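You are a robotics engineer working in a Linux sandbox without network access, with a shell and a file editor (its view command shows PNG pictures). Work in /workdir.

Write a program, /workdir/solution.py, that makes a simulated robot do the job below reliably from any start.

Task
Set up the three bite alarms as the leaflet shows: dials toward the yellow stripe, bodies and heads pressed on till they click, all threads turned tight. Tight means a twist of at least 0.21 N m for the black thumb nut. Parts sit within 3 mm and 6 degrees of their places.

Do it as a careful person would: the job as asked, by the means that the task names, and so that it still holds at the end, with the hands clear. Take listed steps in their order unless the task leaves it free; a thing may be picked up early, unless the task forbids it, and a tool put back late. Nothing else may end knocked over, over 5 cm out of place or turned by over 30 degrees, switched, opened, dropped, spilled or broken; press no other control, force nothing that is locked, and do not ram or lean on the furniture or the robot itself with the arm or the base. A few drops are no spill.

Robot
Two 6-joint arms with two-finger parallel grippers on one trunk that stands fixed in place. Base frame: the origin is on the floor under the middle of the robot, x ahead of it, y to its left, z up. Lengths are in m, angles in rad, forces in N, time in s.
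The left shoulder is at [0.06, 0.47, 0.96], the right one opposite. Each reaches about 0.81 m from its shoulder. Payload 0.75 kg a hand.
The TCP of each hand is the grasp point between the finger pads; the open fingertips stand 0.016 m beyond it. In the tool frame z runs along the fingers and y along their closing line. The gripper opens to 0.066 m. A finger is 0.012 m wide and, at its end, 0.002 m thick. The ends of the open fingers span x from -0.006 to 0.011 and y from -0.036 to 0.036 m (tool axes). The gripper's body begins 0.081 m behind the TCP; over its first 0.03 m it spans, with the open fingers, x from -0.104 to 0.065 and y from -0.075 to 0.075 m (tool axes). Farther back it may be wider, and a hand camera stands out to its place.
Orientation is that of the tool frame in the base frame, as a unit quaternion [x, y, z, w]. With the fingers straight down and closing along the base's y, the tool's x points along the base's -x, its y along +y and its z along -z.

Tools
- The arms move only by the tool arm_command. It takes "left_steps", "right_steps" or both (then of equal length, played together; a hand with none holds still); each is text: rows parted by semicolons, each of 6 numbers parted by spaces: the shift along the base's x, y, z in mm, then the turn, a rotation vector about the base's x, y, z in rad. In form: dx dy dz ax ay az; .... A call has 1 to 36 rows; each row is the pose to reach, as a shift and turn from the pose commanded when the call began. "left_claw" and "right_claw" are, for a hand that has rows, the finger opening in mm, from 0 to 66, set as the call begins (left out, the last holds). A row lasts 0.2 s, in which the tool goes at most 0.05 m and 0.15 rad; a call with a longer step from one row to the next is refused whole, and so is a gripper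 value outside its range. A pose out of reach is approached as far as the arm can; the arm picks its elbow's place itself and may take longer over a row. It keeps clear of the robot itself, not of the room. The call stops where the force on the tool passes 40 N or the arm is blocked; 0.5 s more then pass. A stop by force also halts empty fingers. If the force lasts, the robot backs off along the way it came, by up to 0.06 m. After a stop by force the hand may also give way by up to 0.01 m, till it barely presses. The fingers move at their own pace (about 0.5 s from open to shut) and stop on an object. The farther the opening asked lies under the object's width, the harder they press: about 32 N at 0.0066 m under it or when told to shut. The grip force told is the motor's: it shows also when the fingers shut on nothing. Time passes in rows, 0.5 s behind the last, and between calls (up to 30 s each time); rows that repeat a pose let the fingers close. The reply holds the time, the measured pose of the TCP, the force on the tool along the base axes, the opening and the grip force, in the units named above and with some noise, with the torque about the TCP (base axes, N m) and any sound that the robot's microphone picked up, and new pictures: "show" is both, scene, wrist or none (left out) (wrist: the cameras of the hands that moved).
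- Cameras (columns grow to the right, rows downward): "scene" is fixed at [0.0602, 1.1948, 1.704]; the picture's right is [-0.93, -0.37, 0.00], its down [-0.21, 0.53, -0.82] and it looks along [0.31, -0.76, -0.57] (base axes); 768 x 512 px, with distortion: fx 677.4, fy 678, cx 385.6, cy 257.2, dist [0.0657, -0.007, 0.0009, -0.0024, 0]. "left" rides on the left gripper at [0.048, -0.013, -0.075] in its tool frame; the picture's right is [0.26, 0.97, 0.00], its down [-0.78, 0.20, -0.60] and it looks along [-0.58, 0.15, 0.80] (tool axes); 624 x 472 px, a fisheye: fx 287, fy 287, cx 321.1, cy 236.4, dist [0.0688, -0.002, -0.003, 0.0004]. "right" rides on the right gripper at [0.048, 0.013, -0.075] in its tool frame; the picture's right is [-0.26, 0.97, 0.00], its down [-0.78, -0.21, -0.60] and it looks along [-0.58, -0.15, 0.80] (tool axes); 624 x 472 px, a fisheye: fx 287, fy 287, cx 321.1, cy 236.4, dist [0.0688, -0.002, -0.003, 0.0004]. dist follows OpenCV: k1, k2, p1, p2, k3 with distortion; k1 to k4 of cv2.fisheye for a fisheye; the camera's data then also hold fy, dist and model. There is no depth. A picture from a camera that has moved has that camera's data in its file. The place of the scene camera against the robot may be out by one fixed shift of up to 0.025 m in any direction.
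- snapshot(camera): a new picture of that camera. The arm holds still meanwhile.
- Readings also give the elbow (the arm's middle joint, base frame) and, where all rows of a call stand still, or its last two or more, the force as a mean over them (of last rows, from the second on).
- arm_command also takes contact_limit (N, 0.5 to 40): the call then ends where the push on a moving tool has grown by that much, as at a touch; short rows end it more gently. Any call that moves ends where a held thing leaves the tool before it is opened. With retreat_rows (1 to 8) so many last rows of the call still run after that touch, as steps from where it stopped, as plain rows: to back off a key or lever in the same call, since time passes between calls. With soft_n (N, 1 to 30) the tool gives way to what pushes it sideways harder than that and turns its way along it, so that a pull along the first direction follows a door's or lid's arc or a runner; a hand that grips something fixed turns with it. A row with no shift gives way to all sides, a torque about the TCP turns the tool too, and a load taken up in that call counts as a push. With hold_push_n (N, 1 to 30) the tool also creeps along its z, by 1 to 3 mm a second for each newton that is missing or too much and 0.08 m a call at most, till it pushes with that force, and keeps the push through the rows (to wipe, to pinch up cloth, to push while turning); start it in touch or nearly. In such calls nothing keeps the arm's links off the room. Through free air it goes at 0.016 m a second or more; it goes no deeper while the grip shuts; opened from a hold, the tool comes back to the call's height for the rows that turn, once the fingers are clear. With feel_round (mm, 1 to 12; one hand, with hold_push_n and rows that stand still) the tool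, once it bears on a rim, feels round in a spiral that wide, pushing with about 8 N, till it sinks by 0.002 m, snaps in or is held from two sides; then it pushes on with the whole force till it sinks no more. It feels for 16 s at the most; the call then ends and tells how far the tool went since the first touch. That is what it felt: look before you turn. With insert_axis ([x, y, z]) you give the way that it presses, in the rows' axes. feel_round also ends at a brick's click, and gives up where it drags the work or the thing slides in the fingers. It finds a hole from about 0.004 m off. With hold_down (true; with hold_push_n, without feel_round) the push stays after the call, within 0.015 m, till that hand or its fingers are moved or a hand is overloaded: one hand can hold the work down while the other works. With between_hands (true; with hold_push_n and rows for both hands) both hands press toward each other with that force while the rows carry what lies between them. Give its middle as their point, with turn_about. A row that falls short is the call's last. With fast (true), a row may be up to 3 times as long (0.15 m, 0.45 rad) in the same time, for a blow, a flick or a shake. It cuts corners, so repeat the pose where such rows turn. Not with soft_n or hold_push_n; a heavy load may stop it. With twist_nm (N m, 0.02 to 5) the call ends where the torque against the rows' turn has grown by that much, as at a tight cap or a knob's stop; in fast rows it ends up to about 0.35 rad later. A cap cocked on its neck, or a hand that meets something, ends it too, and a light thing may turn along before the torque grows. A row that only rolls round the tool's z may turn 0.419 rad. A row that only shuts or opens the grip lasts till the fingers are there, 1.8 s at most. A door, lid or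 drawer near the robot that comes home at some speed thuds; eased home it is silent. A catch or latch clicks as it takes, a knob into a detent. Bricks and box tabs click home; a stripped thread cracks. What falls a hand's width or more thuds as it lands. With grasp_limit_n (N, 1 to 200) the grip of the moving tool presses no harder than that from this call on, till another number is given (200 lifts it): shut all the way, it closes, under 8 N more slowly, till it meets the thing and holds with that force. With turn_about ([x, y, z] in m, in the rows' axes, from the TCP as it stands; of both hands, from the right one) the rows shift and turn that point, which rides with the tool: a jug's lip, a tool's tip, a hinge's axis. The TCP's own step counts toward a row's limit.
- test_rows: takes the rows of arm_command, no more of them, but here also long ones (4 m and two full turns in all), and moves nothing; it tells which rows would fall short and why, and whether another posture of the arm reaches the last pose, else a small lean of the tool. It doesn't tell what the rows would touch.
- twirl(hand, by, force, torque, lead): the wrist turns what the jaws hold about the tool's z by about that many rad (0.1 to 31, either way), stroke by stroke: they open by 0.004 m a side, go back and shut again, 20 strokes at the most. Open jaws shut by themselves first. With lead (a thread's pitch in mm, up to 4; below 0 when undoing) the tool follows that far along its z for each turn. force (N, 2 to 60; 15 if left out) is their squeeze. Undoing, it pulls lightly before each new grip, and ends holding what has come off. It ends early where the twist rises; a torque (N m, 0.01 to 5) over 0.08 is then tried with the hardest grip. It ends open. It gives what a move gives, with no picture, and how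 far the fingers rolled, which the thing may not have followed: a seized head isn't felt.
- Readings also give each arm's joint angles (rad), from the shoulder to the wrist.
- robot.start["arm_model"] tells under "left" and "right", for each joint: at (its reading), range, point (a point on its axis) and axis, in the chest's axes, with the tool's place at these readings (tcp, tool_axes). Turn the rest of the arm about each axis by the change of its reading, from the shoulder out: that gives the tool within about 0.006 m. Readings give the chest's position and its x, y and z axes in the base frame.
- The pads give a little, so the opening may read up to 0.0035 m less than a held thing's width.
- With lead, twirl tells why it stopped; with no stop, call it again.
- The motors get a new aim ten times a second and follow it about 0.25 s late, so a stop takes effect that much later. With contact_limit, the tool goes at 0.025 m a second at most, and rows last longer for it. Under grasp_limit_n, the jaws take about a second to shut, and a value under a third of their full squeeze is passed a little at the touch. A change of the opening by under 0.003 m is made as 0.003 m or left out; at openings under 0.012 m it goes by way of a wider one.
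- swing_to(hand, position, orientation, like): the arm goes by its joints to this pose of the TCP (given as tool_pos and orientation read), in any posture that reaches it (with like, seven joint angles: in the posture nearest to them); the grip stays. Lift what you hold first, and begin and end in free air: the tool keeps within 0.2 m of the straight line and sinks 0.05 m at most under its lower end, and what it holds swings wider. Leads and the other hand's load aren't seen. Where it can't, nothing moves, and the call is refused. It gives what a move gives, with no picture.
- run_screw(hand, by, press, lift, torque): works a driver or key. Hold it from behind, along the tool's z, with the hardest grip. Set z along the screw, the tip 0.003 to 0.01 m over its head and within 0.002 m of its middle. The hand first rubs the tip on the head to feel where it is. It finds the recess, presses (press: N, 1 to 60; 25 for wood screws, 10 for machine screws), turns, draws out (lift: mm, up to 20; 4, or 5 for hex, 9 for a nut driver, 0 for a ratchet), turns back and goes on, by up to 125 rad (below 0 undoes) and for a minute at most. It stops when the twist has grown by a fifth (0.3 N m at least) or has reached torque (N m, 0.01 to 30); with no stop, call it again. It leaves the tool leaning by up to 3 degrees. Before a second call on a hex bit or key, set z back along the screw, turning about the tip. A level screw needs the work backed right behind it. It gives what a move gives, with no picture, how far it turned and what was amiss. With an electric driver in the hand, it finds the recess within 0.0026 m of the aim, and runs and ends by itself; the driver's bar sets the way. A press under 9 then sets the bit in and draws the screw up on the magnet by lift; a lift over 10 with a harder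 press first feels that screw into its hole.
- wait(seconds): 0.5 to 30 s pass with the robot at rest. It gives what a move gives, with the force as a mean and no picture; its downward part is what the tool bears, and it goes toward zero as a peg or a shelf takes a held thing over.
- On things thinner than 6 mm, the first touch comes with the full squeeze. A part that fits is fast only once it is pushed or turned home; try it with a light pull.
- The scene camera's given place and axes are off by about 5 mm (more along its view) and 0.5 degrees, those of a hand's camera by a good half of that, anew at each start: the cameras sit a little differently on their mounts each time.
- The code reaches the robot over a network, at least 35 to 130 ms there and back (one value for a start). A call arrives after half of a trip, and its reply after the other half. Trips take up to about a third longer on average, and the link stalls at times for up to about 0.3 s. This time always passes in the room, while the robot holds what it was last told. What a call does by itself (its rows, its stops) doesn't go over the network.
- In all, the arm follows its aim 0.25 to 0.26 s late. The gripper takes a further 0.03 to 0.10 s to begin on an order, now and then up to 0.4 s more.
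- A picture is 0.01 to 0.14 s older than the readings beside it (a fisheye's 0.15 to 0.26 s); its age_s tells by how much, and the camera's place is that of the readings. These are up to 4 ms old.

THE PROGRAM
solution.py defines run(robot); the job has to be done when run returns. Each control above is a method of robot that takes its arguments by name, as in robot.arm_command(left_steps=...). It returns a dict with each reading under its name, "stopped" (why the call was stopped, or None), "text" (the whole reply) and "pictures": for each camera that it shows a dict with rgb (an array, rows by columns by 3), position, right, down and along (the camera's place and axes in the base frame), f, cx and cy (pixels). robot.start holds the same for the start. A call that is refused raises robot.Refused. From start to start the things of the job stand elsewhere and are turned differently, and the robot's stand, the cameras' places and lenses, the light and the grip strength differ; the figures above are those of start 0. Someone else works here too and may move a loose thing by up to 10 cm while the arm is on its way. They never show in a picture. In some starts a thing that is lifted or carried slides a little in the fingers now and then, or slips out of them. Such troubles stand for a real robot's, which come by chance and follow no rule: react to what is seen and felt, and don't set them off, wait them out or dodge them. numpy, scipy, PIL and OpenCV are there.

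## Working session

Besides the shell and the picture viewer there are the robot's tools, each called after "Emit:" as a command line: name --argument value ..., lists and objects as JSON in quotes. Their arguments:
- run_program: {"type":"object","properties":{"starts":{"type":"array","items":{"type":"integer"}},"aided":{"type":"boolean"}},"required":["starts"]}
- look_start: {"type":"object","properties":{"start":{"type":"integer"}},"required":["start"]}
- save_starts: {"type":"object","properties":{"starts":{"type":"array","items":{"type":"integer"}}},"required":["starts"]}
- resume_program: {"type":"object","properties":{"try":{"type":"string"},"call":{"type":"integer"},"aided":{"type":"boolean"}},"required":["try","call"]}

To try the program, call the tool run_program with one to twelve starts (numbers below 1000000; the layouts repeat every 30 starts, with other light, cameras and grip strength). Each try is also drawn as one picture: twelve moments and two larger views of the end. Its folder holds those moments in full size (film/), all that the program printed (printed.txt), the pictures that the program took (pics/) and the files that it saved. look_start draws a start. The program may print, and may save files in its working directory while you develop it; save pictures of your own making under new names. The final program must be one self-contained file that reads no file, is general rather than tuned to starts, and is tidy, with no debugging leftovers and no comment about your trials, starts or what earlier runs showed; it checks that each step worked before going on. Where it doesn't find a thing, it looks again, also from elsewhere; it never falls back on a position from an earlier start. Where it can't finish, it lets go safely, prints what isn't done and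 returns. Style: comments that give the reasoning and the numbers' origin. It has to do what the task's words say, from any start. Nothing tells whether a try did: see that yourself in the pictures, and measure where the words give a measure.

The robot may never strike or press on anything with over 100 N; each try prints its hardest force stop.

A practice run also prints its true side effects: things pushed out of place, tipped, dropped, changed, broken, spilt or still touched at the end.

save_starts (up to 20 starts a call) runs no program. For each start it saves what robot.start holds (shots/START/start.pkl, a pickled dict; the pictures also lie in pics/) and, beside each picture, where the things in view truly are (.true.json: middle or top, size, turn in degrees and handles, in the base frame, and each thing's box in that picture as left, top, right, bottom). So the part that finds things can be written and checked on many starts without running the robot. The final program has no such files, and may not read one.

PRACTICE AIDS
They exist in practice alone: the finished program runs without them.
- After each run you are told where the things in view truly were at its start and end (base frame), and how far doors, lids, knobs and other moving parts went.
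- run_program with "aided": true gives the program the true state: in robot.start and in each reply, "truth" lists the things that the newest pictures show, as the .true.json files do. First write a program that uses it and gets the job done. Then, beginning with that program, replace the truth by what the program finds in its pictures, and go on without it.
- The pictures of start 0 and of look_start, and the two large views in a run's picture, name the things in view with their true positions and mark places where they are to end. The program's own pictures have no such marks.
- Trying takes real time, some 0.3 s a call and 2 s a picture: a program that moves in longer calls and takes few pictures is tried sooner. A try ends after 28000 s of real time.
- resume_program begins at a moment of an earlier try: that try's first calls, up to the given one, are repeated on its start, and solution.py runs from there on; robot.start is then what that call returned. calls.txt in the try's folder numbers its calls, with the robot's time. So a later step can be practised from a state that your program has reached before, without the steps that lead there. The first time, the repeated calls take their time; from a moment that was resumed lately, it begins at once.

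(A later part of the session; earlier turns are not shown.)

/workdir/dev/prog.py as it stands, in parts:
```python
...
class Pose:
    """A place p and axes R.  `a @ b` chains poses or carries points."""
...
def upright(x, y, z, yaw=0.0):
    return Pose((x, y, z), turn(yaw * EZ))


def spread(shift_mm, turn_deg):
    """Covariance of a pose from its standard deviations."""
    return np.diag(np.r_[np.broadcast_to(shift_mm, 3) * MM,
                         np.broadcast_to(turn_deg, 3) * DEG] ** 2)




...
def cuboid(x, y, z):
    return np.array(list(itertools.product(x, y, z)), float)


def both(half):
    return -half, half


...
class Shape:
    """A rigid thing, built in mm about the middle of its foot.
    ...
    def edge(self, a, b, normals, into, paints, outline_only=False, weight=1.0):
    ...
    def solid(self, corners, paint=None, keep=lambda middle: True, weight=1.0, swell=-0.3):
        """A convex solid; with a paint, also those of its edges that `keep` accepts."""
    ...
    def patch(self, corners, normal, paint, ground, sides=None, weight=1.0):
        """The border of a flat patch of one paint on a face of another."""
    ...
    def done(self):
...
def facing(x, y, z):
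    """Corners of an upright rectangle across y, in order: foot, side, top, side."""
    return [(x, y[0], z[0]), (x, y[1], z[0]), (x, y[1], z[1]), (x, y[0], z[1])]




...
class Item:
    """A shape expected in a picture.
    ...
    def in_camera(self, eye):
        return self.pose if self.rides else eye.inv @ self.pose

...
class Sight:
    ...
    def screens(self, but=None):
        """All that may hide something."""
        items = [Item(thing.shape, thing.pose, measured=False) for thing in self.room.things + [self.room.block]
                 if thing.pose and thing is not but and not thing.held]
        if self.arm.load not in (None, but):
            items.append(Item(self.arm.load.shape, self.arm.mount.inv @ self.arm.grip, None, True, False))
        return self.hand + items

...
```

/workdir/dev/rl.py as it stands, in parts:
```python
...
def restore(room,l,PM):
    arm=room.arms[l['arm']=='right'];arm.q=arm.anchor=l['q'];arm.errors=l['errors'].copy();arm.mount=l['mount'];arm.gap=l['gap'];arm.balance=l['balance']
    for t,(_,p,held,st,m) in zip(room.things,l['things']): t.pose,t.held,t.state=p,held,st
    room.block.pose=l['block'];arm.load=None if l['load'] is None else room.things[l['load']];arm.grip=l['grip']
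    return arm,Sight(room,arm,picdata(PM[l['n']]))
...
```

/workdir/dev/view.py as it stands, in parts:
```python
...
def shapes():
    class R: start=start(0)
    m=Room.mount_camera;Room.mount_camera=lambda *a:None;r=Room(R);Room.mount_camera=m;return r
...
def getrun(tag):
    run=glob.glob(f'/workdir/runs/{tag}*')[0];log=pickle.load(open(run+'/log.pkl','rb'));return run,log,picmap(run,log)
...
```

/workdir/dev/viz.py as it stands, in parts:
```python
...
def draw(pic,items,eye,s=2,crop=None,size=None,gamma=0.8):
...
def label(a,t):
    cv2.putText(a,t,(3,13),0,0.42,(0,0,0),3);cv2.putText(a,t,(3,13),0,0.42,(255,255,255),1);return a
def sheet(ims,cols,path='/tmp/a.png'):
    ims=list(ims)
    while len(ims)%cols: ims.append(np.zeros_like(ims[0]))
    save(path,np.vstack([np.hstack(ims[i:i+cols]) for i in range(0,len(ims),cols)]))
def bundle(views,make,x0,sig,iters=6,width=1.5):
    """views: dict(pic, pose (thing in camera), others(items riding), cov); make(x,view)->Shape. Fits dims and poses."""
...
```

```bash
cd /workdir; for f in harness xl x2 x3 x4 x5 dry fakesim view viz fitparts rl ld build; do echo "#### $f"; cat dev/$f.py; done
```

```text
#### harness
"""Dev wrapper: counts calls, logs every call and every look, saves checkpoints."""
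import pickle, copy, time, io, sys, traceback, os
import numpy as np
import prog
from prog import *
np.set_printoptions(suppress=True,linewidth=200,precision=1)
class Link:
    Refused=Exception
    def __init__(s,robot,n=0): s.r,s.n,s.start,s.calls=robot,n,robot.start,[];s.Refused=getattr(robot,'Refused',Exception)
    def __getattr__(s,name):
        if name.startswith('__'): raise AttributeError(name)
        def call(**k):
            r=getattr(s.r,name)(**k);s.n+=1
            s.calls.append(dict(n=s.n,name=name,k=k,pics=list(r.get('pictures',{})),r={a:b for a,b in r.items() if a!='pictures'}));s.last=r
            if r['stopped']: note('STOP',r['stopped'][:150])
            [note('REACH',l[-110:]) for l in r['text'].splitlines() if 'out of reach' in l]
            return r
        return call
    def __reduce__(s): return (type(None),())
LINK=None;LOOKS=[];NOTES=[]
def note(*a):
    t='%3d '%LINK.n+' '.join(str(x) for x in a);NOTES.append(t)
    with open('notes.txt','a') as f: f.write(t+'\n')
prog.note=note
def mm(v): return np.r_[v[:3]*1000,np.degrees(v[3:])].round(1)
_see=Room.see
def see(room,arm,*a,**k):
    s=_see(room,arm,*a,**k)
    LOOKS.append(dict(n=LINK.n,arm=arm.name,eye=arm.eye,tool=arm.tool,mount=arm.mount,gap=arm.gap,balance=arm.balance,q=arm.q,errors=arm.errors.copy(),
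        load=room.things.index(arm.load) if arm.load else None,grip=arm.grip,block=room.block.pose,
        things=[(t.name,t.pose,t.held,t.state,t.match) for t in room.things]))
    return s
Room.see=see
_lower=Hands.lower
def lower(H,arm,pose,height,**k):
    off=_lower(H,arm,pose,height,**k)
    note('  lower %.0f'%(height*1000),'push %.0f'%-k['push'][2] if k.get('push') is not None else '',mm(off),'F',arm.force,'m%.2f'%arm.load.match,'grip',mm(arm.grip-GRIP0[0]),[t.name[:5]+'%.0f'%(t.match*100) for t in H.room.things if t.state=='seen' and not t.held and (t.place or t.name=='plate')],sound(arm.heard))
    return off
Hands.lower=lower
GRIP0=[Pose()]
def sound(t):
    return t
_take=Hands.take
def take(H,arm,thing,grasp):
    GRIP0[0]=grasp.pose.inv;_take(H,arm,thing,grasp);note('  took',thing.name,'gap %.1f'%(arm.gap*1000),mm(arm.grip-grasp.pose.inv),'m%.2f'%thing.match)
Hands.take=take
def checkpoint(job,name):
    keep=[a.reply for a in job.arms]
    for a in job.arms: a.picture=None;a.reply={k:v for k,v in a.reply.items() if k!='pictures'}
    pickle.dump((LINK.n,job),open('cp_%03d_%s.pkl'%(LINK.n,name.replace(' ','_')),'wb'))
    for a,r in zip(job.arms,keep): a.reply=r
def begin(robot,cp=None):
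    global LINK
    LINK=Link(robot)
    if not cp: return LINK,None
    LINK.n,job=pickle.load(open(cp,'rb'))
    job.room.robot=LINK
    for a in job.arms: a.robot=LINK
    fresh=Room.__new__(Room)
    _m=Room.mount_camera;Room.mount_camera=lambda *a:None
    class R: start=pickle.load(open('/workdir/shots/0/start.pkl','rb'))
    fresh.__init__(R);Room.mount_camera=_m
    for a,b in zip(job.arms,fresh.arms): a.limits=b.limits
    for a,b in zip(job.room.things+[job.room.block],fresh.things+[fresh.block]):
        for k,v in vars(b).items():
            if k in('shape','grasps') or not hasattr(a,k): setattr(a,k,v)
    return LINK,job
def end():
    pickle.dump(dict(looks=LOOKS,calls=LINK.calls),open('log.pkl','wb'))
def main(robot,body,cp=None):
    link,job=begin(robot,cp)
    try: body(link,job)
    except Exception: note(traceback.format_exc());print(traceback.format_exc()[-600:])
    end()
#### xl
import sys;sys.path.insert(0,'/workdir/dev')
from harness import *
def bring(H,thing,places):
    room=H.room
    while 1:
        poses=[p.pose() for p in places]
        cost,arm,G,spot,last=plan(room,thing,poses,places[0].depth+.01);note('plan',thing.name,arm.name,G.heading,G.tilt,G.height,'%.1f'%cost,spot.p*1000,last)
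        H.take(arm,thing,G)
        if last: return arm,G,places[poses.index(spot)]
        H.put_down(arm,G,spot)
def done(H,arm,G,place,play):
    thing=arm.load;H.let_go(arm,G,place.pose());thing.place=place;H.room.belief.tie(thing,place.base,play);H.room.see(arm)
    note('left',mm(thing.pose-place.pose()),thing.state,'%.2f'%thing.match)
def sweep(room,arm,nut,pose):
    space=Space(room,arm,[nut]+room.posts);best=(0,)
    for tilt in range(30,66,5):
        hs=[h for h in range(-100,101,5) if space.cost(pose,Grasp(13,30,h,tilt),0)<5]
        if hs and hs[-1]-hs[0]>best[0] and len(hs)==(hs[-1]-hs[0])//5+1: best=(hs[-1]-hs[0],tilt,hs[0],hs[-1])
    return best
def arc(arm,p,tilt,a,b,dz=0): return [arm.joints(Pose(p+dz*EZ)@Grasp(13,30,h,tilt).pose) for h in np.linspace(a,b,int(abs(a-b)/7)+2)]
#### x2
import sys;sys.path.insert(0,'/workdir/dev')
from harness import *
def bring(H,thing,places):
    room=H.room
    while 1:
        poses=[p.pose() for p in places]
        cost,arm,G,spot,last=plan(room,thing,poses,places[0].depth+.01);note('plan',thing.name,arm.name,G.heading,G.tilt,G.height,'%.1f'%cost,spot.p*1000,last)
        H.take(arm,thing,G)
        if last: return arm,G,places[poses.index(spot)]
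        H.put_down(arm,G,spot)
def done(H,arm,G,place,play):
    thing=arm.load;H.let_go(arm,G,place.pose());thing.place=place;H.room.belief.tie(thing,place.base,play);H.room.see(arm)
    note('left',mm(thing.pose-place.pose()),thing.state,'%.2f'%thing.match)
def body(link,H):
    if not H: H=Hands(link);H.survey();checkpoint(H,'survey')
    room=H.room
    note([(t.name,None) for t in room.things if not t.pose])
    for post,y in zip(sorted(room.posts,key=lambda t:-t.pose.p[1]),POSTS_Y):
        arm,G,place=bring(H,post,[Place(room.plate,upright(0,y*MM,.008,k*np.pi/2),32) for k in range(4)])
        H.hover(arm,place);H.enter(arm,place);H.press(arm,place,18);done(H,arm,G,place,spread(.5,1))
    checkpoint(H,'posts')
    arm,G,place=bring(H,room.bar,[Place(room.plate,upright(0,0,.108),28)])
    H.hover(arm,place);checkpoint(H,'hover');H.enter(arm,place);H.press(arm,place,10);done(H,arm,G,place,spread(1.5,1))
    checkpoint(H,'bar')
    H.park(arm)
def run(robot): main(robot,body,'/workdir/runs/011_start0/cp_016_survey.pkl')
#### x3
import sys;sys.path.insert(0,'/workdir/dev')
from harness import *
exec(open('/workdir/dev/x2.py').read().split('def body')[0])
def sweep(room,arm,nut,pose):
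    space=Space(room,arm,[nut]+room.posts);best=(0,)
    for tilt in range(30,66,5):
        hs=[h for h in range(-100,101,5) if space.cost(pose,Grasp(13,30,h,tilt),0)<5]
        if hs and hs[-1]-hs[0]>best[0] and len(hs)==(hs[-1]-hs[0])//5+1: best=(hs[-1]-hs[0],tilt,hs[0],hs[-1])
    return best
def arc(arm,p,tilt,a,b,dz=0): return [arm.joints(Pose(p+dz*EZ)@Grasp(13,30,h,tilt).pose) for h in np.linspace(a,b,int(abs(a-b)/7)+2)]
def body(link,H):
    room=H.room;post=max(room.posts,key=lambda t:t.pose.p[1]);nut=min(room.nuts,key=lambda t:t.pose.p[0])
    for a in room.arms:
        for p in room.posts: note(a.name,p.pose.p,sweep(room,a,nut,Pose(p.pose@(0,0,.12))))
    arm,G,place=bring(H,nut,[Place(post,upright(0,0,.114,k*np.pi/6),14) for k in range(12)])
    H.hover(arm,place);checkpoint(H,'hover')
    H.lower(arm,place.pose,.008,push=np.r_[0,0,-3,0,0,0])
    _,tilt,lo,hi=sweep(room,arm,nut,Pose(place.pose().p+.004*EZ));h=np.degrees(np.arctan2(*arm.tool.R[1::-1,2]));note('heading',h,tilt,lo,hi)
    pose=arm.tool@arm.grip;tool=arm.tool
    path=[arm.joints(Pose(pose.p,about_z((x-h)*DEG))@Pose(-pose.p)@tool) for x in np.linspace(h,lo+10,8)]
    arm.follow([q for q in path if q is not None],push=np.r_[0,0,-3,0,0,0],show=True);room.see(arm);note('first',mm(arm.tool@arm.grip-place.pose()),arm.force,arm.moment,sound(arm.heard))
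    pose=arm.tool@arm.grip;H.let_go(arm,G,Pose(np.r_[place.pose().p[:2],pose.p[2]]));room.belief.tie(nut,post,spread((.5,.5,3),1));room.see(arm);checkpoint(H,'on')
    H.travel(arm,arm.joints(backed(Pose(nut.pose.p)@Grasp(13,30,hi,tilt).pose)),.046)
    arm.go(Pose(nut.pose.p)@Grasp(13,30,hi,tilt).pose,show=True);room.see(arm)
    for k in range(14):
        arm.set_claw(0,2);g=arm.gap
        arm.follow(arc(arm,nut.pose.p,tilt,hi,lo,-.001),push=np.zeros(6),rest=3)
        a='gap %.1f %.1f'%(g*1000,arm.gap*1000),arm.force,(arm.moment*100).round(),((arm.aim-arm.q)*1000).round(),sound(arm.heard)
        arm.set_claw(.044,1);room.belief.loosen(nut,spread((.1,.1,1),.1))
        arm.follow(arc(arm,nut.pose.p,tilt,lo,hi),show=True);room.see(arm)
        note(k,mm(nut.pose-place.pose())[:5],nut.state,'%.2f'%nut.match,*a)
    checkpoint(H,'turned')
def run(robot): main(robot,body,'/workdir/runs/012_start0/cp_065_bar.pkl')
#### x4
import sys;sys.path.insert(0,'/workdir/dev')
from xl import *
def body(link,H):
    room=H.room;post=max(room.posts,key=lambda t:t.pose.p[1]);nut=max(room.nuts,key=lambda t:t.pose.p[2]);arm=room.arms[0]
    place=Place(post,upright(0,0,.114),14);tilt,lo,hi=35,-90,30
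    for k in range(8):
        arm.set_claw(0,2);g=arm.gap;a=[];t0=arm.reply['clock']
        cuts=np.linspace(hi,lo,2 if k<3 else 7)
        for x,y in zip(cuts,cuts[1:]):
            arm.follow(arc(arm,nut.pose.p,tilt,x,y,-.001),push=np.zeros(6),rest=2)
            e=linkage(arm.aim)[0]-linkage(arm.q)[0]
            a.append('%.0f/%.0f/%.0f%s'%(arm.moment[2]*100,e[5]*1000,arm.gap*1e4,sound(arm.heard)))
        arm.set_claw(.044,1);room.belief.loosen(nut,spread((.1,.1,1),.1))
        arm.follow(arc(arm,nut.pose.p,tilt,lo,hi),show=True);room.see(arm)
        note(k,mm(nut.pose-place.pose())[:3],'post yaw %.1f'%np.degrees(wrap(post.pose.yaw,np.pi/2)),'%.0fs'%(arm.reply['clock']-t0),*a)
    arm.go(backed(arm.tool),show=True);room.see(arm);nut.place=place
    checkpoint(H,'turned')
    c='green';B=room.bodies[c]
    arm,G,place=bring(H,B,[Place(room.bar,upright(0,PEGS_Y[c]*MM,.0138),14)])
    H.hover(arm,place);checkpoint(H,'hover');H.enter(arm,place)
    for f in (5,10,15,20,25,30):
        H.press(arm,place,f)
        if sound(arm.heard): note(arm.heard[-300:]);break
    done(H,arm,G,place,spread(1,1));checkpoint(H,'body')
    T=min(room.batteries,key=lambda t:t.pose.p[0])
    arm,G,place=bring(H,T,[Place(B,upright(0,0,.038),28)])
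    H.hover(arm,place);checkpoint(H,'hover');H.enter(arm,place);H.press(arm,place,0)
    H.let_go(arm,G,B.pose@upright(0,0,.02));room.belief.tie(T,B,spread((.5,.5,6),1));room.see(arm);note('battery',mm(B.pose.inv@T.pose-Pose()),T.state,T.match);checkpoint(H,'battery')
    H.park(arm)
def run(robot): main(robot,body,'/workdir/runs/013_start0/cp_143_turned.pkl')
#### x5
import sys;sys.path.insert(0,'/workdir/dev')
from xl import *
def body(link,H):
    room=H.room;B=room.bodies['green']
    for a in room.arms: a.trim*=0;a.swing(a.q+a.lead(a.q,0))
    post=min(room.posts,key=lambda t:t.pose.p[1]);nut=min(room.nuts,key=lambda t:t.pose.p[2])
    T=min(room.batteries,key=lambda t:t.pose.p[0])
    arm,G,place=bring(H,T,[Place(B,upright(0,0,.038),28)])
    H.hover(arm,place);checkpoint(H,'hover');H.enter(arm,place);H.press(arm,place,0)
    H.let_go(arm,G,B.pose@upright(0,0,.02));room.belief.tie(T,B,spread((.5,.5,6),1));room.see(arm);note('battery',mm(B.pose.inv@T.pose-Pose()),T.state,T.match,arm.heard);checkpoint(H,'battery')
    arm,G,place=bring(H,nut,[Place(post,upright(0,0,.114,k*np.pi/6),14) for k in range(12)])
    H.hover(arm,place);H.lower(arm,place.pose,.007,push=np.r_[0,0,-3,0,0,0])
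    pose=arm.tool@arm.grip;H.let_go(arm,G,Pose(np.r_[place.pose().p[:2],pose.p[2]]));room.belief.tie(nut,post,spread((.5,.5,3),1));room.see(arm);checkpoint(H,'on')
    _,tilt,lo,hi=sweep(room,arm,nut,Pose(place.pose().p+.004*EZ));note(tilt,lo,hi)
    H.travel(arm,arm.joints(backed(Pose(nut.pose.p)@Grasp(13,30,hi,tilt).pose)),.046)
    arm.go(Pose(nut.pose.p)@Grasp(13,30,hi,tilt).pose,show=True);room.see(arm);n=0
    for k in range(45):
        arm.set_claw(0,1);g=arm.gap;t0=arm.reply['clock']
        arm.follow(arc(arm,nut.pose.p,tilt,hi,lo,-.001),push=np.zeros(6),twist_nm=.3)
        h=np.degrees(np.arctan2(*arm.tool.R[1::-1,2]));r=link.calls[-2 if arm.stopped else -1]['r']
        a='gap %.1f %.1f'%(g*1000,arm.gap*1000),'h%.0f'%h,'Mz %.2f'%r[arm.name+'_moment'][2],arm.heard;n+=bool(arm.stopped)
        arm.set_claw(.044,1);room.belief.loosen(nut,spread((.1,.1,1),.1))
        arm.follow(arc(arm,nut.pose.p,tilt,h,hi),show=True);room.see(arm)
        note(k,mm(nut.pose-place.pose())[2],'%.0fs'%(arm.reply['clock']-t0),*a)
        if n>=3 and (nut.pose-place.pose())[2]<.002: break
    arm.go(backed(arm.tool),show=True);room.see(arm);nut.place=place
    checkpoint(H,'turned')
def run(robot): main(robot,body,'/workdir/runs/015_start0/cp_226_body.pkl')
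#### dry
"""Dry run of solution.py on a kinematic stand-in with a perfect eye: python dev/dry.py START"""
import sys,os,runpy,time
exec(open('/workdir/dev/fakesim.py').read())
CP=len(sys.argv)>2;n=int(sys.argv[1]);true=layout(n);os.makedirs('/tmp/dry',exist_ok=True);os.chdir('/tmp/dry');os.system('rm -f /tmp/dry/*')
def mount(room,arm,data): arm.balance=np.ones(3,np.float32);arm.mount=Pose((.048,0,-.075),np.array([[0,1,0],[-.8,0,-.6],[-.6,0,.8]]).T)
Room.mount_camera=mount
def see(room,arm,search=(),**k):
    room.block.pose=room.block.pose or true.block.pose
    for a,b in zip(room.things,true.things):
        if not a.pose: a.pose=b.pose
        a.state,a.match='seen',.8
Room.see=see
class Fake:
    Refused=ValueError
    start=pickle.load(open(f'/workdir/shots/{n}/start.pkl','rb'))
    def __init__(s): s.r=dict(s.start,text='');s.cmd={};s.A={h:Arm(s,h) for h in('left','right')}
    def put(s,h):
        A=s.A[h];q=joints_for(s.cmd[h]);assert q is not None
        q=np.clip(A.q,q-A.lead(q,1),q-A.lead(q,-1));A.q=q
        s.r=dict(s.r);s.r[h+'_joint angles']=np.insert(q*A.signs,2,0);s.r['clock']+=1;return s.r
    def swing_to(s,hand,position,orientation,like):
        s.cmd[hand]=Pose(np.array(position)-s.A[hand].shoulder-TABLE*EZ,Rotation.from_quat(orientation).as_matrix());return s.put(hand)
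    def arm_command(s,**k):
        h='left' if 'left_steps' in k else 'right';R=np.array([list(map(float,x.split())) for x in k[h+'_steps'].split(';')])*([1e-3]*3+[1]*3)
        P=[s.cmd[h]]+[s.cmd[h]+x for x in R];D=np.array([b-a for a,b in zip(P,P[1:])])
        assert len(R)<=36 and np.linalg.norm(D[:,:3],axis=1).max()<.05 and np.linalg.norm(D[:,3:],axis=1).max()<.15
        for p in P[1:]: s.cmd[h]=p;s.put(h);s.r['clock']-=.8
        if h+'_claw' in k:
            w=sys._getframe();g=None
            while w and g is None: g=w.f_locals.get('grasp');w=w.f_back
            s.r[h+'_finger_gap']=k[h+'_claw']*MM or (g.width-.001 if g else 0)
        return s.put(h)
F=Fake()
if CP:
    import harness;_b=harness.begin
    def begin(robot,cp):
        link,job=_b(robot,cp)
        for a in job.arms: F.cmd[a.name]=linkage(a.aim)[0];F.A[a.name].q=a.q;F.r[a.name+'_joint angles']=np.insert(a.q*a.signs,2,0);F.r[a.name+'_finger_gap']=a.gap
        return link,job
    harness.begin=begin
t0=time.time();runpy.run_path('/workdir/solution.py')['run'](F);print('dry: %.0fs cpu, %.0fs robot'%(time.time()-t0,F.r['clock']))
#### fakesim
"""Planner test on true layouts, no robot."""
import sys,glob,json,pickle,time
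sys.path.insert(0,'/workdir/dev')
from prog import *
import prog
def layout(n):
    T={}
    for f in glob.glob(f'/workdir/shots/{n}/pics/*.true.json'):
        for x in json.load(open(f))['things']: T[(x['name'],tuple(x['centre']))]=x
    class R: start=pickle.load(open(f'/workdir/shots/{n}/start.pkl','rb'))
    Room.mount_camera=lambda *a:None
    room=Room(R);T=list(T.values())
    dy=0.05*(n%30 in(13,15));room.plate.pose=upright(.59,.05+dy,0)
    for t,y in zip(room.posts,(-.218,-.282)): t.pose=upright(.61,y+dy,.006)
    for t in room.things:
        if t.pose: continue
        c=[x for x in T if all(w in x['name'] for w in t.name.split())]
        if c: T.remove(c[0]);t.pose=upright(*c[0]['centre'][:2],0,(c[0]['yaw']+90)*DEG)
    room.place_block()
    return room
#### view
"""view.py RUN n[:crop] ... : overlays of logged looks; crop = f (full), l (load), or thing index"""
import sys,pickle,json,glob;sys.path.insert(0,'/workdir/dev')
from prog import *
exec(open('/workdir/dev/viz.py').read())
from PIL import Image
def picdata(f):
    d=json.load(open(f[:-4]+'.json'));d['rgb']=np.array(Image.open(f).convert('RGB'));return d
def shapes():
    class R: start=start(0)
    m=Room.mount_camera;Room.mount_camera=lambda *a:None;r=Room(R);Room.mount_camera=m;return r
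def picmap(run,log):
    ns=[c['n'] for c in log['calls'] if c.get('pics',c['k'].get('show','none')!='none')]
    fs=sorted(glob.glob(run+'/pics/*t.png'),key=lambda f:int(f.split('/')[-1].split('_')[0]))
    return dict(zip(ns[::-1],fs[::-1]))
def getrun(tag):
    run=glob.glob(f'/workdir/runs/{tag}*')[0];log=pickle.load(open(run+'/log.pkl','rb'));return run,log,picmap(run,log)
if __name__=='__main__':
    run,log,PM=getrun(sys.argv[1]);L={l['n']:l for l in log['looks']};R=shapes();ims=[]
    for a in sys.argv[2:]:
        n,_,crop=a.partition(':');l=L[min(L,key=lambda k:abs(k-int(n)))];pic=Picture(picdata(PM[l['n']]),l['balance'])
        items=[Item(t.shape,p) for t,(_,p,held,_,_) in zip(R.things,l['things']) if p and not held]
        if l['load'] is not None: items.insert(0,Item(R.things[l['load']].shape,l['mount'].inv@l['grip'],None,True))
        items.append(Item(fingers(round(l['gap']/MM)),l['mount'].inv,None,True,False))
        if l['block']: items.append(Item(R.block.shape,l['block'],measured=False))
        if crop[:1]=='r': items=[];crop=crop[1:]
        k=dict(s=1,crop=(0,0,624,472)) if not crop else dict(s=2,crop=(156,100,468,336)) if crop=='c' else dict(s=2,crop=(156,20,468,256)) if crop=='b' else dict(s=4,crop=tuple(int(v)+d for v,d in zip(crop.split(',')*2,(-78,-59,78,59))))
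        ims.append(label(draw(pic,items,l['eye'],**k),'%d %s'%(l['n'],' '.join('%s%s%.0f'%(t[0][0]+t[0].split()[-1][:3],t[3][0],t[4]*100) for t in l['things'] if t[3] and t[1]))))
    sheet(ims,min(len(ims),2 if len(ims)==4 else 3))
#### viz
import pickle, json, os
from scipy.optimize import least_squares
np.set_printoptions(suppress=True,linewidth=200,precision=2)
def start(n): return pickle.load(open(f'/workdir/shots/{n}/start.pkl','rb'))
def save(path,rgb): cv2.imwrite(path,np.ascontiguousarray(np.clip(rgb,0,255).astype(np.uint8)[...,::-1]))
def campose(p):
    U,_,V=np.linalg.svd(np.array([p['right'],p['down'],p['along']],float).T); return Pose(p['position'],U@V)
def toolpose(r,h): return Pose(r[h+'_tool_pos'],Rotation.from_quat(r[h+'_orientation']).as_matrix())
def wb(p):
    a=p['rgb'].astype(float); r,g,b=a[...,0],a[...,1],a[...,2]
    m=(r>g)&(g>b)&((r-b)/(r+1)>0.25)&(r>70)
    return (WOOD/np.median(a[m],0)).astype(np.float32)
def mm(v): return np.r_[v[:3]*1000,np.degrees(v[3:])].round(2)
def draw(pic,items,eye,s=2,crop=None,size=None,gamma=0.8):
    E=[(it,Edges(pic,it,eye,items,4)) for it in items if it.measured]
    if crop=='auto' or isinstance(crop,int):
        px=np.vstack([e.pixels for k,(it,e) in enumerate(E) if e.count and (crop=='auto' or k==crop)]+[np.zeros((0,2))])
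        if len(px)==0: px=np.array([[0,0],[600,470.]])
        c=(px.min(0)+px.max(0))/2; hw=max(np.ptp(px,axis=0).max()/2+14,30); x0,y0=c-hw; W=H=size or 400; s=W/(2*hw)
    elif crop: x0,y0,x1,y1=crop; W,H=int((x1-x0)*s),int((y1-y0)*s)
    else: x0=y0=0; W,H=int(624*s),int(472*s)
    a=cv2.warpAffine(255*np.clip(pic.rgb/255,0,1)**gamma,np.array([[s,0,-x0*s],[0,s,-y0*s]],float),(W,H),flags=cv2.INTER_CUBIC)
    a=np.clip(a,0,255).astype(np.uint8)
    for it,e in E:
        if not e.count: continue
        o,w=e.nearest(np.zeros(e.count),1.0)
        for p,ww in zip(e.pixels,w):
            cv2.circle(a,tuple(((p-[x0,y0])*s*16).astype(int).tolist()),16,(0,255,255) if ww>0.35 else (255,0,255),-1,cv2.LINE_AA,4)
    return np.ascontiguousarray(a[::-1,::-1])
def label(a,t):
    cv2.putText(a,t,(3,13),0,0.42,(0,0,0),3);cv2.putText(a,t,(3,13),0,0.42,(255,255,255),1);return a
def sheet(ims,cols,path='/tmp/a.png'):
    ims=list(ims)
    while len(ims)%cols: ims.append(np.zeros_like(ims[0]))
    save(path,np.vstack([np.hstack(ims[i:i+cols]) for i in range(0,len(ims),cols)]))
def bundle(views,make,x0,sig,iters=6,width=1.5):
    """views: dict(pic, pose (thing in camera), others(items riding), cov); make(x,view)->Shape. Fits dims and poses."""
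    x=np.array(x0,float);sig=np.broadcast_to(sig,len(x))
    for it in range(iters):
        H=np.diag(1/sig**2.);g=-(x-x0)/sig**2
        cache={}
        for v in views:
            key=v.get('key')
            if key not in cache: cache[key]=[make(x,v)]+[make(x+1e-3*e,v) for e in np.eye(len(x))]
            S=cache[key]
            item=Item(S[0],v['pose'],v['cov'].copy(),True); items=[item]+v.get('others',[])
            fit(v['pic'],items,reach=v.get('reach',12) if it==0 else 5); v['pose']=item.pose; v['item']=item; v['items']=items
            e=Edges(v['pic'],item,Pose(),items,4)
            if not e.count or item.match<v.get('min',0.25): continue
            loc=item.pose.inv@e.points
            from scipy.spatial import cKDTree
            idx=cKDTree(S[0].points).query(loc)[1]
            pull=np.einsum('ni,nij->nj',e.normal,e.slope)@item.pose.R
            Jx=np.array([((s.points[cKDTree(s.points).query(loc)[1]]-S[0].points[idx])*pull).sum(1)/1e-3 for s in S[1:]]).T
            Jx[np.abs(Jx)>40]=0
            Jp=e.jacobian(np.eye(3),item.pose.p); o,w=e.nearest(np.zeros(e.count),width); w=w*e.weight
            A=Jp.T@(Jp*w[:,None])+np.linalg.inv(v['cov']);B=Jp.T@(Jx*w[:,None])
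            H+=Jx.T@(Jx*w[:,None])-B.T@np.linalg.solve(A,B); g+=Jx.T@(w*o)-B.T@np.linalg.solve(A,Jp.T@(w*o))
        x=x+np.linalg.solve(H,g)
    return x,np.sqrt(np.diag(np.linalg.inv(H)))
#### fitparts
exec(open('/workdir/dev/ld.py').read());exec(open('/workdir/dev/data.py').read())
import sys
V=loadviews(['003_start0','004_start0'])
def bar(x,v=None):
    hl,hw,th,peg,pw,hole,hr,p0,p1,py,sz0,sz1,sl=x
    S=Shape(3.)
    S.solid(cuboid(both(hw),both(hl),(0,th)),'metal',weight=.7)
    for c,y in(('red',peg),('green',0),('blue',-peg)):
        for s in(-1,1):
            S.patch(level(both(py),(y+s*p0,y+s*p1),th),EZ,c,'metal')
            S.patch(facing(s*hw,(y-sl,y+sl),(sz0,sz1)),s*EX,c,'metal')
        S.solid(cuboid(both(pw),(y-pw,y+pw),(th,27)),'metal',weight=.5)
    for s in(-1,1): S.patch(disc(hr,[th],(0,s*hole),10),EZ,'black','metal')
    return S.done()
def body(x,v):
    c=v['key'];hx,hy,h,cx,cy,top,ix,iy,fy,f0,f1=x
    S=Shape(2.)
    S.solid(cuboid(both(hx),both(hy),(0,h)),c)
    S.solid(cuboid(both(cx),both(cy),(h,top)),'black',lambda m:m[2]>top-.1,weight=.5)
    S.patch(level(both(cx),both(cy),h),EZ,'black',c,weight=.5)
    S.patch(level(both(ix),both(iy),top),EZ,'any','black',weight=.3)
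    S.patch(facing(-hx,both(fy),(f0,f1)),-EX,'black',c)
    return S.done()
def head(x,v):
    c=v['key'];hx,hy,h,ex0,ex1,y0,y1,y2,y3,top=x
    S=Shape(2.)
    S.solid(cuboid(both(hx),both(hy),(0,h)),c)
    for s in(-1,1):
        S.solid(np.r_[cuboid(both(ex0),(s*y0,s*y1),[h]),cuboid(both(ex1),(s*y2,s*y3),[top])],c,lambda m:m[2]>h+.1)
    S.solid(cuboid(both(6),both(7),(h,h+13)))
    return S.done()
def bat(x,v):
    hx,hy,h,band,foot=x
    S=Shape(2.)
    S.solid(cuboid(both(hx),both(hy),(band,h)),'orange',lambda m:m[2]>band+.1)
    S.solid(cuboid(both(hx),both(hy),(foot,band)),'black',lambda m:foot+.1<m[2]<band-.1)
    for s in(-1,1):
        S.patch(facing(s*hx,both(hy),(foot,band)),s*EX,'black','orange',sides=(0,2))
        for z,d in((band,-1),(foot,1)): S.edge((-hx,s*hy,z),(hx,s*hy,z),(s*EY,s*EY),d*EZ,('black','orange'))
    return S.done()
def nut(x,v):
    r,z0,z1,hr=x
    S=Shape(2.)
    S.solid(disc(r,(z0,z1)),'black')
    S.patch(disc(hr,[z1],sides=10),EZ,'black','black',weight=.3)
    return S.done()
def block(x,v):
    hx,hy,h,w,sh,r,top=x
    S=Shape(3.)
    S.solid(cuboid(both(hx),both(hy),(0,h)),'any',weight=.5)
    for s in(-1,1):
        S.solid(cuboid(both(w),(s*32-w,s*32+w),(h,sh)),'black')
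        S.solid(disc(r,(sh,top),(0,s*32),16),'any',lambda m:m[2]>sh+1,weight=.5)
    return S.done()
def U(x,y,yaw): return upright(x,y,.74,(yaw+90)*DEG)
T=dict(bar=(bar,[175,13,12,143,6,71,4.5,12,29,11,1,11,29],[.01,2,3,3,3,3,3,3,3,3,3,3,3],[(None,U(.456,.081,-90))]),
 body=(body,[16,22,62,12.5,17.6,66,9.5,13.4,14,8,54],[1,.01,3,3,3,2,3,3,3,8,8],[('red',U(.459,.381,-72)),('green',U(.469,.481,-116)),('blue',U(.372,.25,-97))]),
 head=(head,[16,22,30,11,8,7,21,16,22,60],[1,.01,4,3,3,3,3,3,3,1],[('red',U(.577,.453,-70)),('green',U(.541,.275,-89)),('blue',U(.531,.347,-122))]),
 bat=(bat,[8.8,13.1,45,29,2],[1,.01,3,3,2],[(0,U(.384,-.256,-110)),(0,U(.617,-.39,-111))]),
 nut=(nut,[15,4,17,4],[.01,3,1,1],[(0,U(.34,-.107,-90)),(0,U(.529,-.26,-90))]),
 block=(block,[20,55,30,8,106,4,134],[4,4,4,1,4,1,3],[(0,U(.61,-.25,-90))]))
ims=[]
for name in sys.argv[1:]:
    make,x0,sig,inst=T[name];views=[]
    for v in V:
        for key,P in inst:
            S=make(x0,dict(key=key))
            if np.linalg.norm(v['eye'].p-P.p)>(.2 if name not in('bar','block') else .3): continue
            e=Edges(v['pic'],Item(S,P),v['eye'],v['others']+[Item(S,P)],4)
            if not e.count or e.weight.sum()<25: continue
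            it,eye=acquire(v,S,P,(8,2))
            if it.seen>25 and it.match>.35: views.append(dict(v,pose=eye.inv@P,cov=spread(8,2),reach=6,key=key,min=.35))
    x,s=bundle(views,make,x0,sig,iters=5,width=3)
    x,s=bundle(views,make,x,sig,iters=3);print(name,len(views),x,s,np.round([v['item'].match for v in views],2))
    views.sort(key=lambda v:-v['item'].seen*v['item'].match)
    ims+=[label(draw(v['pic'],v['items'],Pose(),crop=0,size=400),v['name']) for v in views[:3:2]]
sheet(ims,4)
#### rl
"""Refit the load in logged looks, starting from the look before: rl.py RUN n..."""
import sys;sys.path.insert(0,'/workdir/dev')
from view import *
def restore(room,l,PM):
    arm=room.arms[l['arm']=='right'];arm.q=arm.anchor=l['q'];arm.errors=l['errors'].copy();arm.mount=l['mount'];arm.gap=l['gap'];arm.balance=l['balance']
    for t,(_,p,held,st,m) in zip(room.things,l['things']): t.pose,t.held,t.state=p,held,st
    room.block.pose=l['block'];arm.load=None if l['load'] is None else room.things[l['load']];arm.grip=l['grip']
    return arm,Sight(room,arm,picdata(PM[l['n']]))
if __name__=='__main__':
    import time
    run,log,PM=getrun(sys.argv[1]);room=shapes()
    for l in log['looks']:
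        if l['load'] is None: continue
        arm,s=restore(room,l,PM);arm.grip_cov=spread(1,1.5);t=time.time();s.check_load()
        print(l['n'],arm.load.name,mm(arm.grip-l['grip']),'%.2f -> %.2f'%(l['things'][l['load']][4],arm.load.match),'%.1fs'%(time.time()-t))
#### ld
import glob as _g
for _f in sorted(_g.glob('/workdir/src/[a-y]_*.py')): exec(compile(open(_f).read(),_f,'exec'))
exec(compile(open('/workdir/dev/viz.py').read(),'viz','exec'))
#### build
import glob
def build():
    return '\n\n'.join(open(f).read() for f in sorted(glob.glob('/workdir/src/[a-z]_*.py')))
if __name__=='__main__': open('/workdir/dev/prog.py','w').write(build())
```

```bash
cd /workdir; ls runs; cat runs/016*/notes.txt | cut -c1-220; python dev/build.py; python dev/view.py 016 238:c 240:c 242:c 244:c
```

```text
003_start0
004_start0
005_start0
005_start1
006_start0
006_start2
007_start13
007_start14
007_start20
007_start3
007_start5
007_start8
008_start0
009_start0
010_start0
011_start0
012_start0
013_start0
014_start0
015_start0
016_start0
228 plan battery right 180 10 38 6.8 [ 430. -100.    0.] False
233   took battery gap 25.5 [ 0.2  0.3 -1.6 -0.3 -0.4  0.1] m0.75
235   lower -4 push -0 [-3.7  0.5 -0.6  0.5  1.3 -0.2] F [ 3.   1.9 15.7] m0.75 grip [-0.9  0.1 -1.9 -0.2 -2.   0.3] ['plate92'] 
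237 plan battery left 0 60 38 3.3 [592.2  51.9 161.2] True
242   took battery gap 25.5 [-2.7  0.7  0.6 -2.2 -6.2 -0.3] m0.83
244   lower 33  [ 1.2 -1.  40.2 -0.3 -0.8  0.4] F [ 5.3 -7.4  2.2] m0.78 grip [-2.7  0.8  0.5 -2.7 -6.7 -0.4] ['bar74', 'green59', 'nut59'] 
245   lower 19 push -0 [ 3.3 -1.1 31.1 -0.2 -1.7  0.1] F [ 6.4 -9.  13.9] m0.75 grip [-2.8  0.8  0.5 -2.8 -7.  -0.4] ['bar68', 'green66', 'nut63'] 
246   lower 32  [ 0.7 -2.1 33.2 -0.2 -0.4 -0.4] F [-7.1  8.  -4.3] m0.75 grip [-2.9  0.8  0.5 -2.9 -7.1 -0.5] ['bar73', 'green62', 'nut66'] 
248   lower 32  [ 2.7  0.3 34.6  0.1 -0.5  0.2] F [-6.6  8.9 -3.9] m0.80 grip [-2.8  0.9  0.2 -3.4 -7.1 -0.6] ['bar72', 'green60', 'nut62'] 
250   lower 32  [ 3.1  1.2 32.6  0.1 -0.5 -0.2] F [-10.2  12.6   0.4] m0.80 grip [-2.9  0.9  0.2 -3.5 -7.2 -0.5] ['bar75', 'green63', 'nut59'] 
251 Traceback (most recent call last):
  File "/workdir/dev/harness.py", line 72, in main
    try: body(link,job)
         ~~~~^^^^^^^^^^
  File "solution.py", line 9, in body
    H.hover(arm,place);checkpoint(H,'hover');H.enter(arm,place);H.press(arm,place,0)
                                             ~~~~~~~^^^^^^^^^^^
  File "/workdir/dev/prog.py", line 1509, in enter
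    raise Trouble('the %s does not go in' % arm.load.name)
prog.Trouble: the battery does not go in
```

View /tmp/a.png

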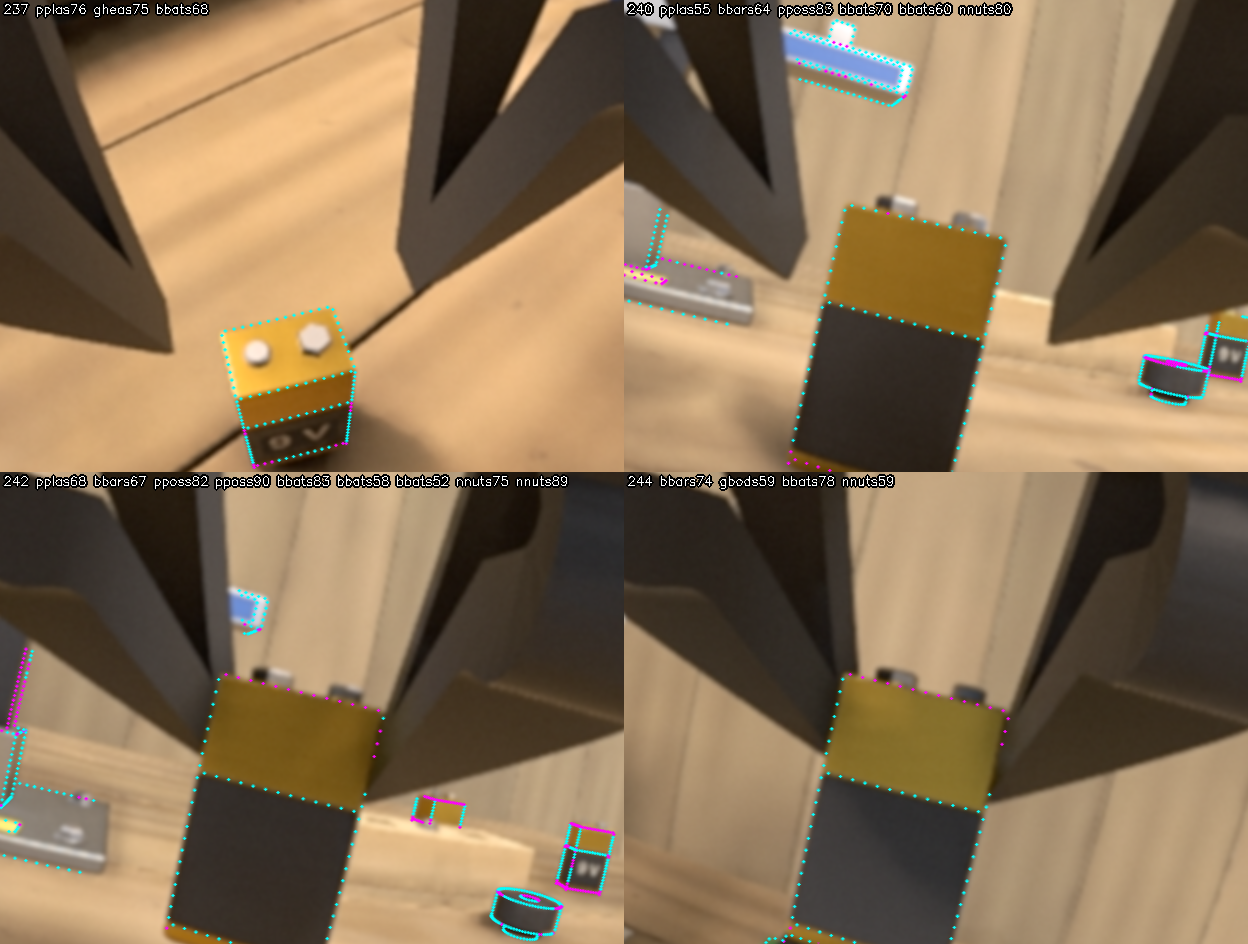

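```bash
cd /workdir; cat > dev/fitbat.py <<'E'
import sys;sys.path.insert(0,'/workdir/dev')
from rl import *
def collect(tags,name,maxd=.16):
    room=shapes();V=[]
    for tag in tags:
        run,log,PM=getrun(tag)
        for l in log['looks']:
            if l['n'] not in PM: continue
            for i,(nm,p,held,st,m) in enumerate(l['things']):
                if name not in nm or st!='seen' or not p: continue
                if held and l['load']!=i: continue
                pose=l['mount'].inv@l['grip'] if held else l['eye'].inv@p
                if np.linalg.norm(pose@room.things[i].shape.middle)>maxd: continue
                arm,s=restore(room,l,PM)
                others=[Item(it.shape,it.in_camera(l['eye']),None,True,False) for it in s.screens(room.things[i])]
                R=l['eye'].R.T;T=np.kron(np.eye(2),R)
                V.append(dict(pic=s.picture,pose=pose,others=others,cov=spread(3,2),reach=6,min=.35,name='%s %d'%(tag,l['n']),key=nm.split()[0],eye=l['eye'],held=held,p0=pose))
    return V
if __name__=='__main__':
    V=collect(['011','012','013','015','016'],'battery')
    print([v['name'] for v in V])
    def bat(x,v):
        hx,hy,h,band,foot,px,py=x
        S=Shape(2.)
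        S.solid(cuboid(both(hx),both(hy),(band,h)),'orange',lambda m:m[2]>band+.1)
        bx,by=hx+px,hy+py
        S.solid(cuboid(both(bx),both(by),(foot,band)),'black',lambda m:foot+.1<m[2]<band-.1)
        for s in(-1,1):
            S.patch(facing(s*bx,both(by),(foot,band)),s*EX,'black','orange',sides=(0,2))
            for z,d in((band,-1),(foot,1)): S.edge((-bx,s*by,z),(bx,s*by,z),(s*EY,s*EY),d*EZ,('black','orange'))
        return S.done()
    x0=[8.75,13.1,45,29,2,0,0];sig=[1,.01,3,3,2,1,1]
    x,s=bundle(V,bat,x0,sig,iters=6);print(x,s)
    for v in V:
        P=v['eye']@v['pose'];print(v['name'],v['held'],'%.2f'%v['item'].match,mm(P-upright(*P.p[:2],0,P.yaw)),mm(P-v['eye']@v['p0']))
    sheet([label(draw(v['pic'],v['items'],Pose(),crop=0,size=400),v['name']) for v in V[:12]],4)
E
python dev/fitbat.py
```

```text
['011 39', '012 38', '012 39', '012 41', '015 228', '015 229', '015 231', '015 232', '015 233', '015 235', '015 237', '016 230', '016 231', '016 233', '016 234', '016 235', '016 237', '016 239', '016 240', '016 242', '016 243', '016 244', '016 245', '016 246', '016 247', '016 248', '016 249', '016 250', '016 251']
[ 8.5  13.1  44.67 28.51  3.02  0.16 -0.03] [0.03 0.01 0.53 0.53 0.54 0.06 0.03]
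011 39 False 0.78 [0.   0.   1.24 0.45 0.61 0.  ] [-0.72 -1.25  1.24  0.22  0.65  0.25]
012 38 False 0.74 [ 0.    0.    0.94 -0.19  1.31  0.  ] [-1.   -1.3   0.93 -0.38  1.31  0.62]
012 39 False 0.77 [ 0.    0.    1.12  0.49  0.11 -0.  ] [-0.25 -0.91  1.09  0.21  0.12  0.31]
012 41 False 0.72 [ 0.    0.    2.21 -0.66 -0.29 -0.  ] [-0.43 -2.17  2.16 -0.94 -0.27 -0.96]
015 228 False 0.62 [ 0.    0.    2.39 -1.06 -1.67 -0.  ] [ 0.09  0.    2.16 -0.94 -1.6   0.08]
015 229 False 0.68 [ 0.    0.    1.29 -0.78 -1.32 -0.  ] [ 0.3  -0.13  1.03 -0.63 -1.19 -0.06]
015 231 True 0.76 [ 0.    0.   29.95 -0.24 -0.96 -0.  ] [ 0.24 -0.16  0.79 -0.47 -0.86 -0.05]
015 232 True 0.73 [ 0.    0.   16.24 -0.51  0.71  0.  ] [ 0.41 -0.4   0.83 -0.34 -0.17  0.62]
015 233 True 0.77 [ 0.    0.    1.9  -0.    0.27  0.  ] [ 0.49 -0.45  0.84 -0.49 -0.46  0.56]
015 235 False 0.76 [ 0.    0.    1.2   0.29 -0.11  0.  ] [ 0.58 -0.21  1.18  0.24 -0.11 -0.11]
015 237 False 0.91 [ 0.    0.   -4.33 -0.81 -2.12  0.  ] [ 0.36 -0.27 -4.33 -0.85 -2.13  0.07]
016 230 False 0.63 [ 0.    0.    2.41 -0.92 -1.64 -0.  ] [ 0.04  0.11  2.18 -0.81 -1.56  0.1 ]
016 231 False 0.70 [ 0.    0.    1.22 -0.79 -1.29  0.  ] [ 0.26 -0.18  0.95 -0.64 -1.16  0.02]
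016 233 True 0.76 [ 0.    0.   30.51 -0.56 -0.97  0.  ] [ 0.22 -0.13  0.73 -0.42 -0.79 -0.01]
016 234 True 0.70 [ 0.    0.   14.49 -0.68 -0.23 -0.  ] [ 0.62 -0.51  0.78 -0.66 -0.74  0.41]
016 235 True 0.77 [ 0.    0.    0.02 -0.01  0.57  0.  ] [ 0.65 -0.51  0.61 -0.52 -0.74  0.47]
016 237 False 0.75 [ 0.    0.    1.31  0.36 -0.18  0.  ] [ 0.61 -0.22  1.3   0.3  -0.17 -0.09]
016 239 False 0.92 [ 0.    0.    0.43 -0.28 -1.3   0.  ] [ 0.33  0.12  0.44 -0.33 -1.23  0.65]
016 240 False 0.94 [ 0.    0.    0.57 -0.14 -0.85 -0.  ] [-0.05  0.12  0.55 -0.18 -0.75  0.02]
016 242 True 0.89 [ 0.    0.   30.73 -0.46 -1.04  0.  ] [-2.85  0.67 -0.58  1.57  4.87 -2.  ]
016 243 True 0.86 [  0.     0.   207.93  -0.39   5.61  -0.  ] [-3.12 -0.7  -0.29 -1.03  5.63 -2.58]
016 244 True 0.85 [  0.     0.   200.58  -1.06   6.13   0.  ] [-3.11 -0.71 -0.28 -1.08  5.69 -2.75]
016 245 True 0.83 [  0.     0.   191.43  -0.92   5.52  -0.  ] [-3.18 -0.62 -0.32 -0.94  5.87 -2.3 ]
016 246 True 0.82 [  0.     0.   193.6   -0.86   6.81  -0.  ] [-3.17 -0.62 -0.26 -0.98  5.89 -2.54]
016 247 True 0.79 [  0.     0.   188.59  -1.93   7.33  -0.  ] [-3.43 -0.77 -0.22 -1.27  6.39 -2.77]
016 248 True 0.83 [  0.     0.   194.93  -0.99   7.16   0.  ] [-3.24 -0.87 -0.33 -1.46  6.37 -3.36]
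016 249 True 0.84 [  0.     0.   192.26  -0.85   6.57  -0.  ] [-3.22 -0.82 -0.42 -1.35  6.57 -3.3 ]
016 250 True 0.82 [  0.     0.   192.86  -1.03   7.7   -0.  ] [-3.22 -0.85 -0.38 -1.5   6.66 -3.36]
016 251 True 0.73 [  0.     0.   187.97  -1.64   9.22   0.  ] [-4.03 -0.82 -0.2  -1.61  8.19 -2.94]
```

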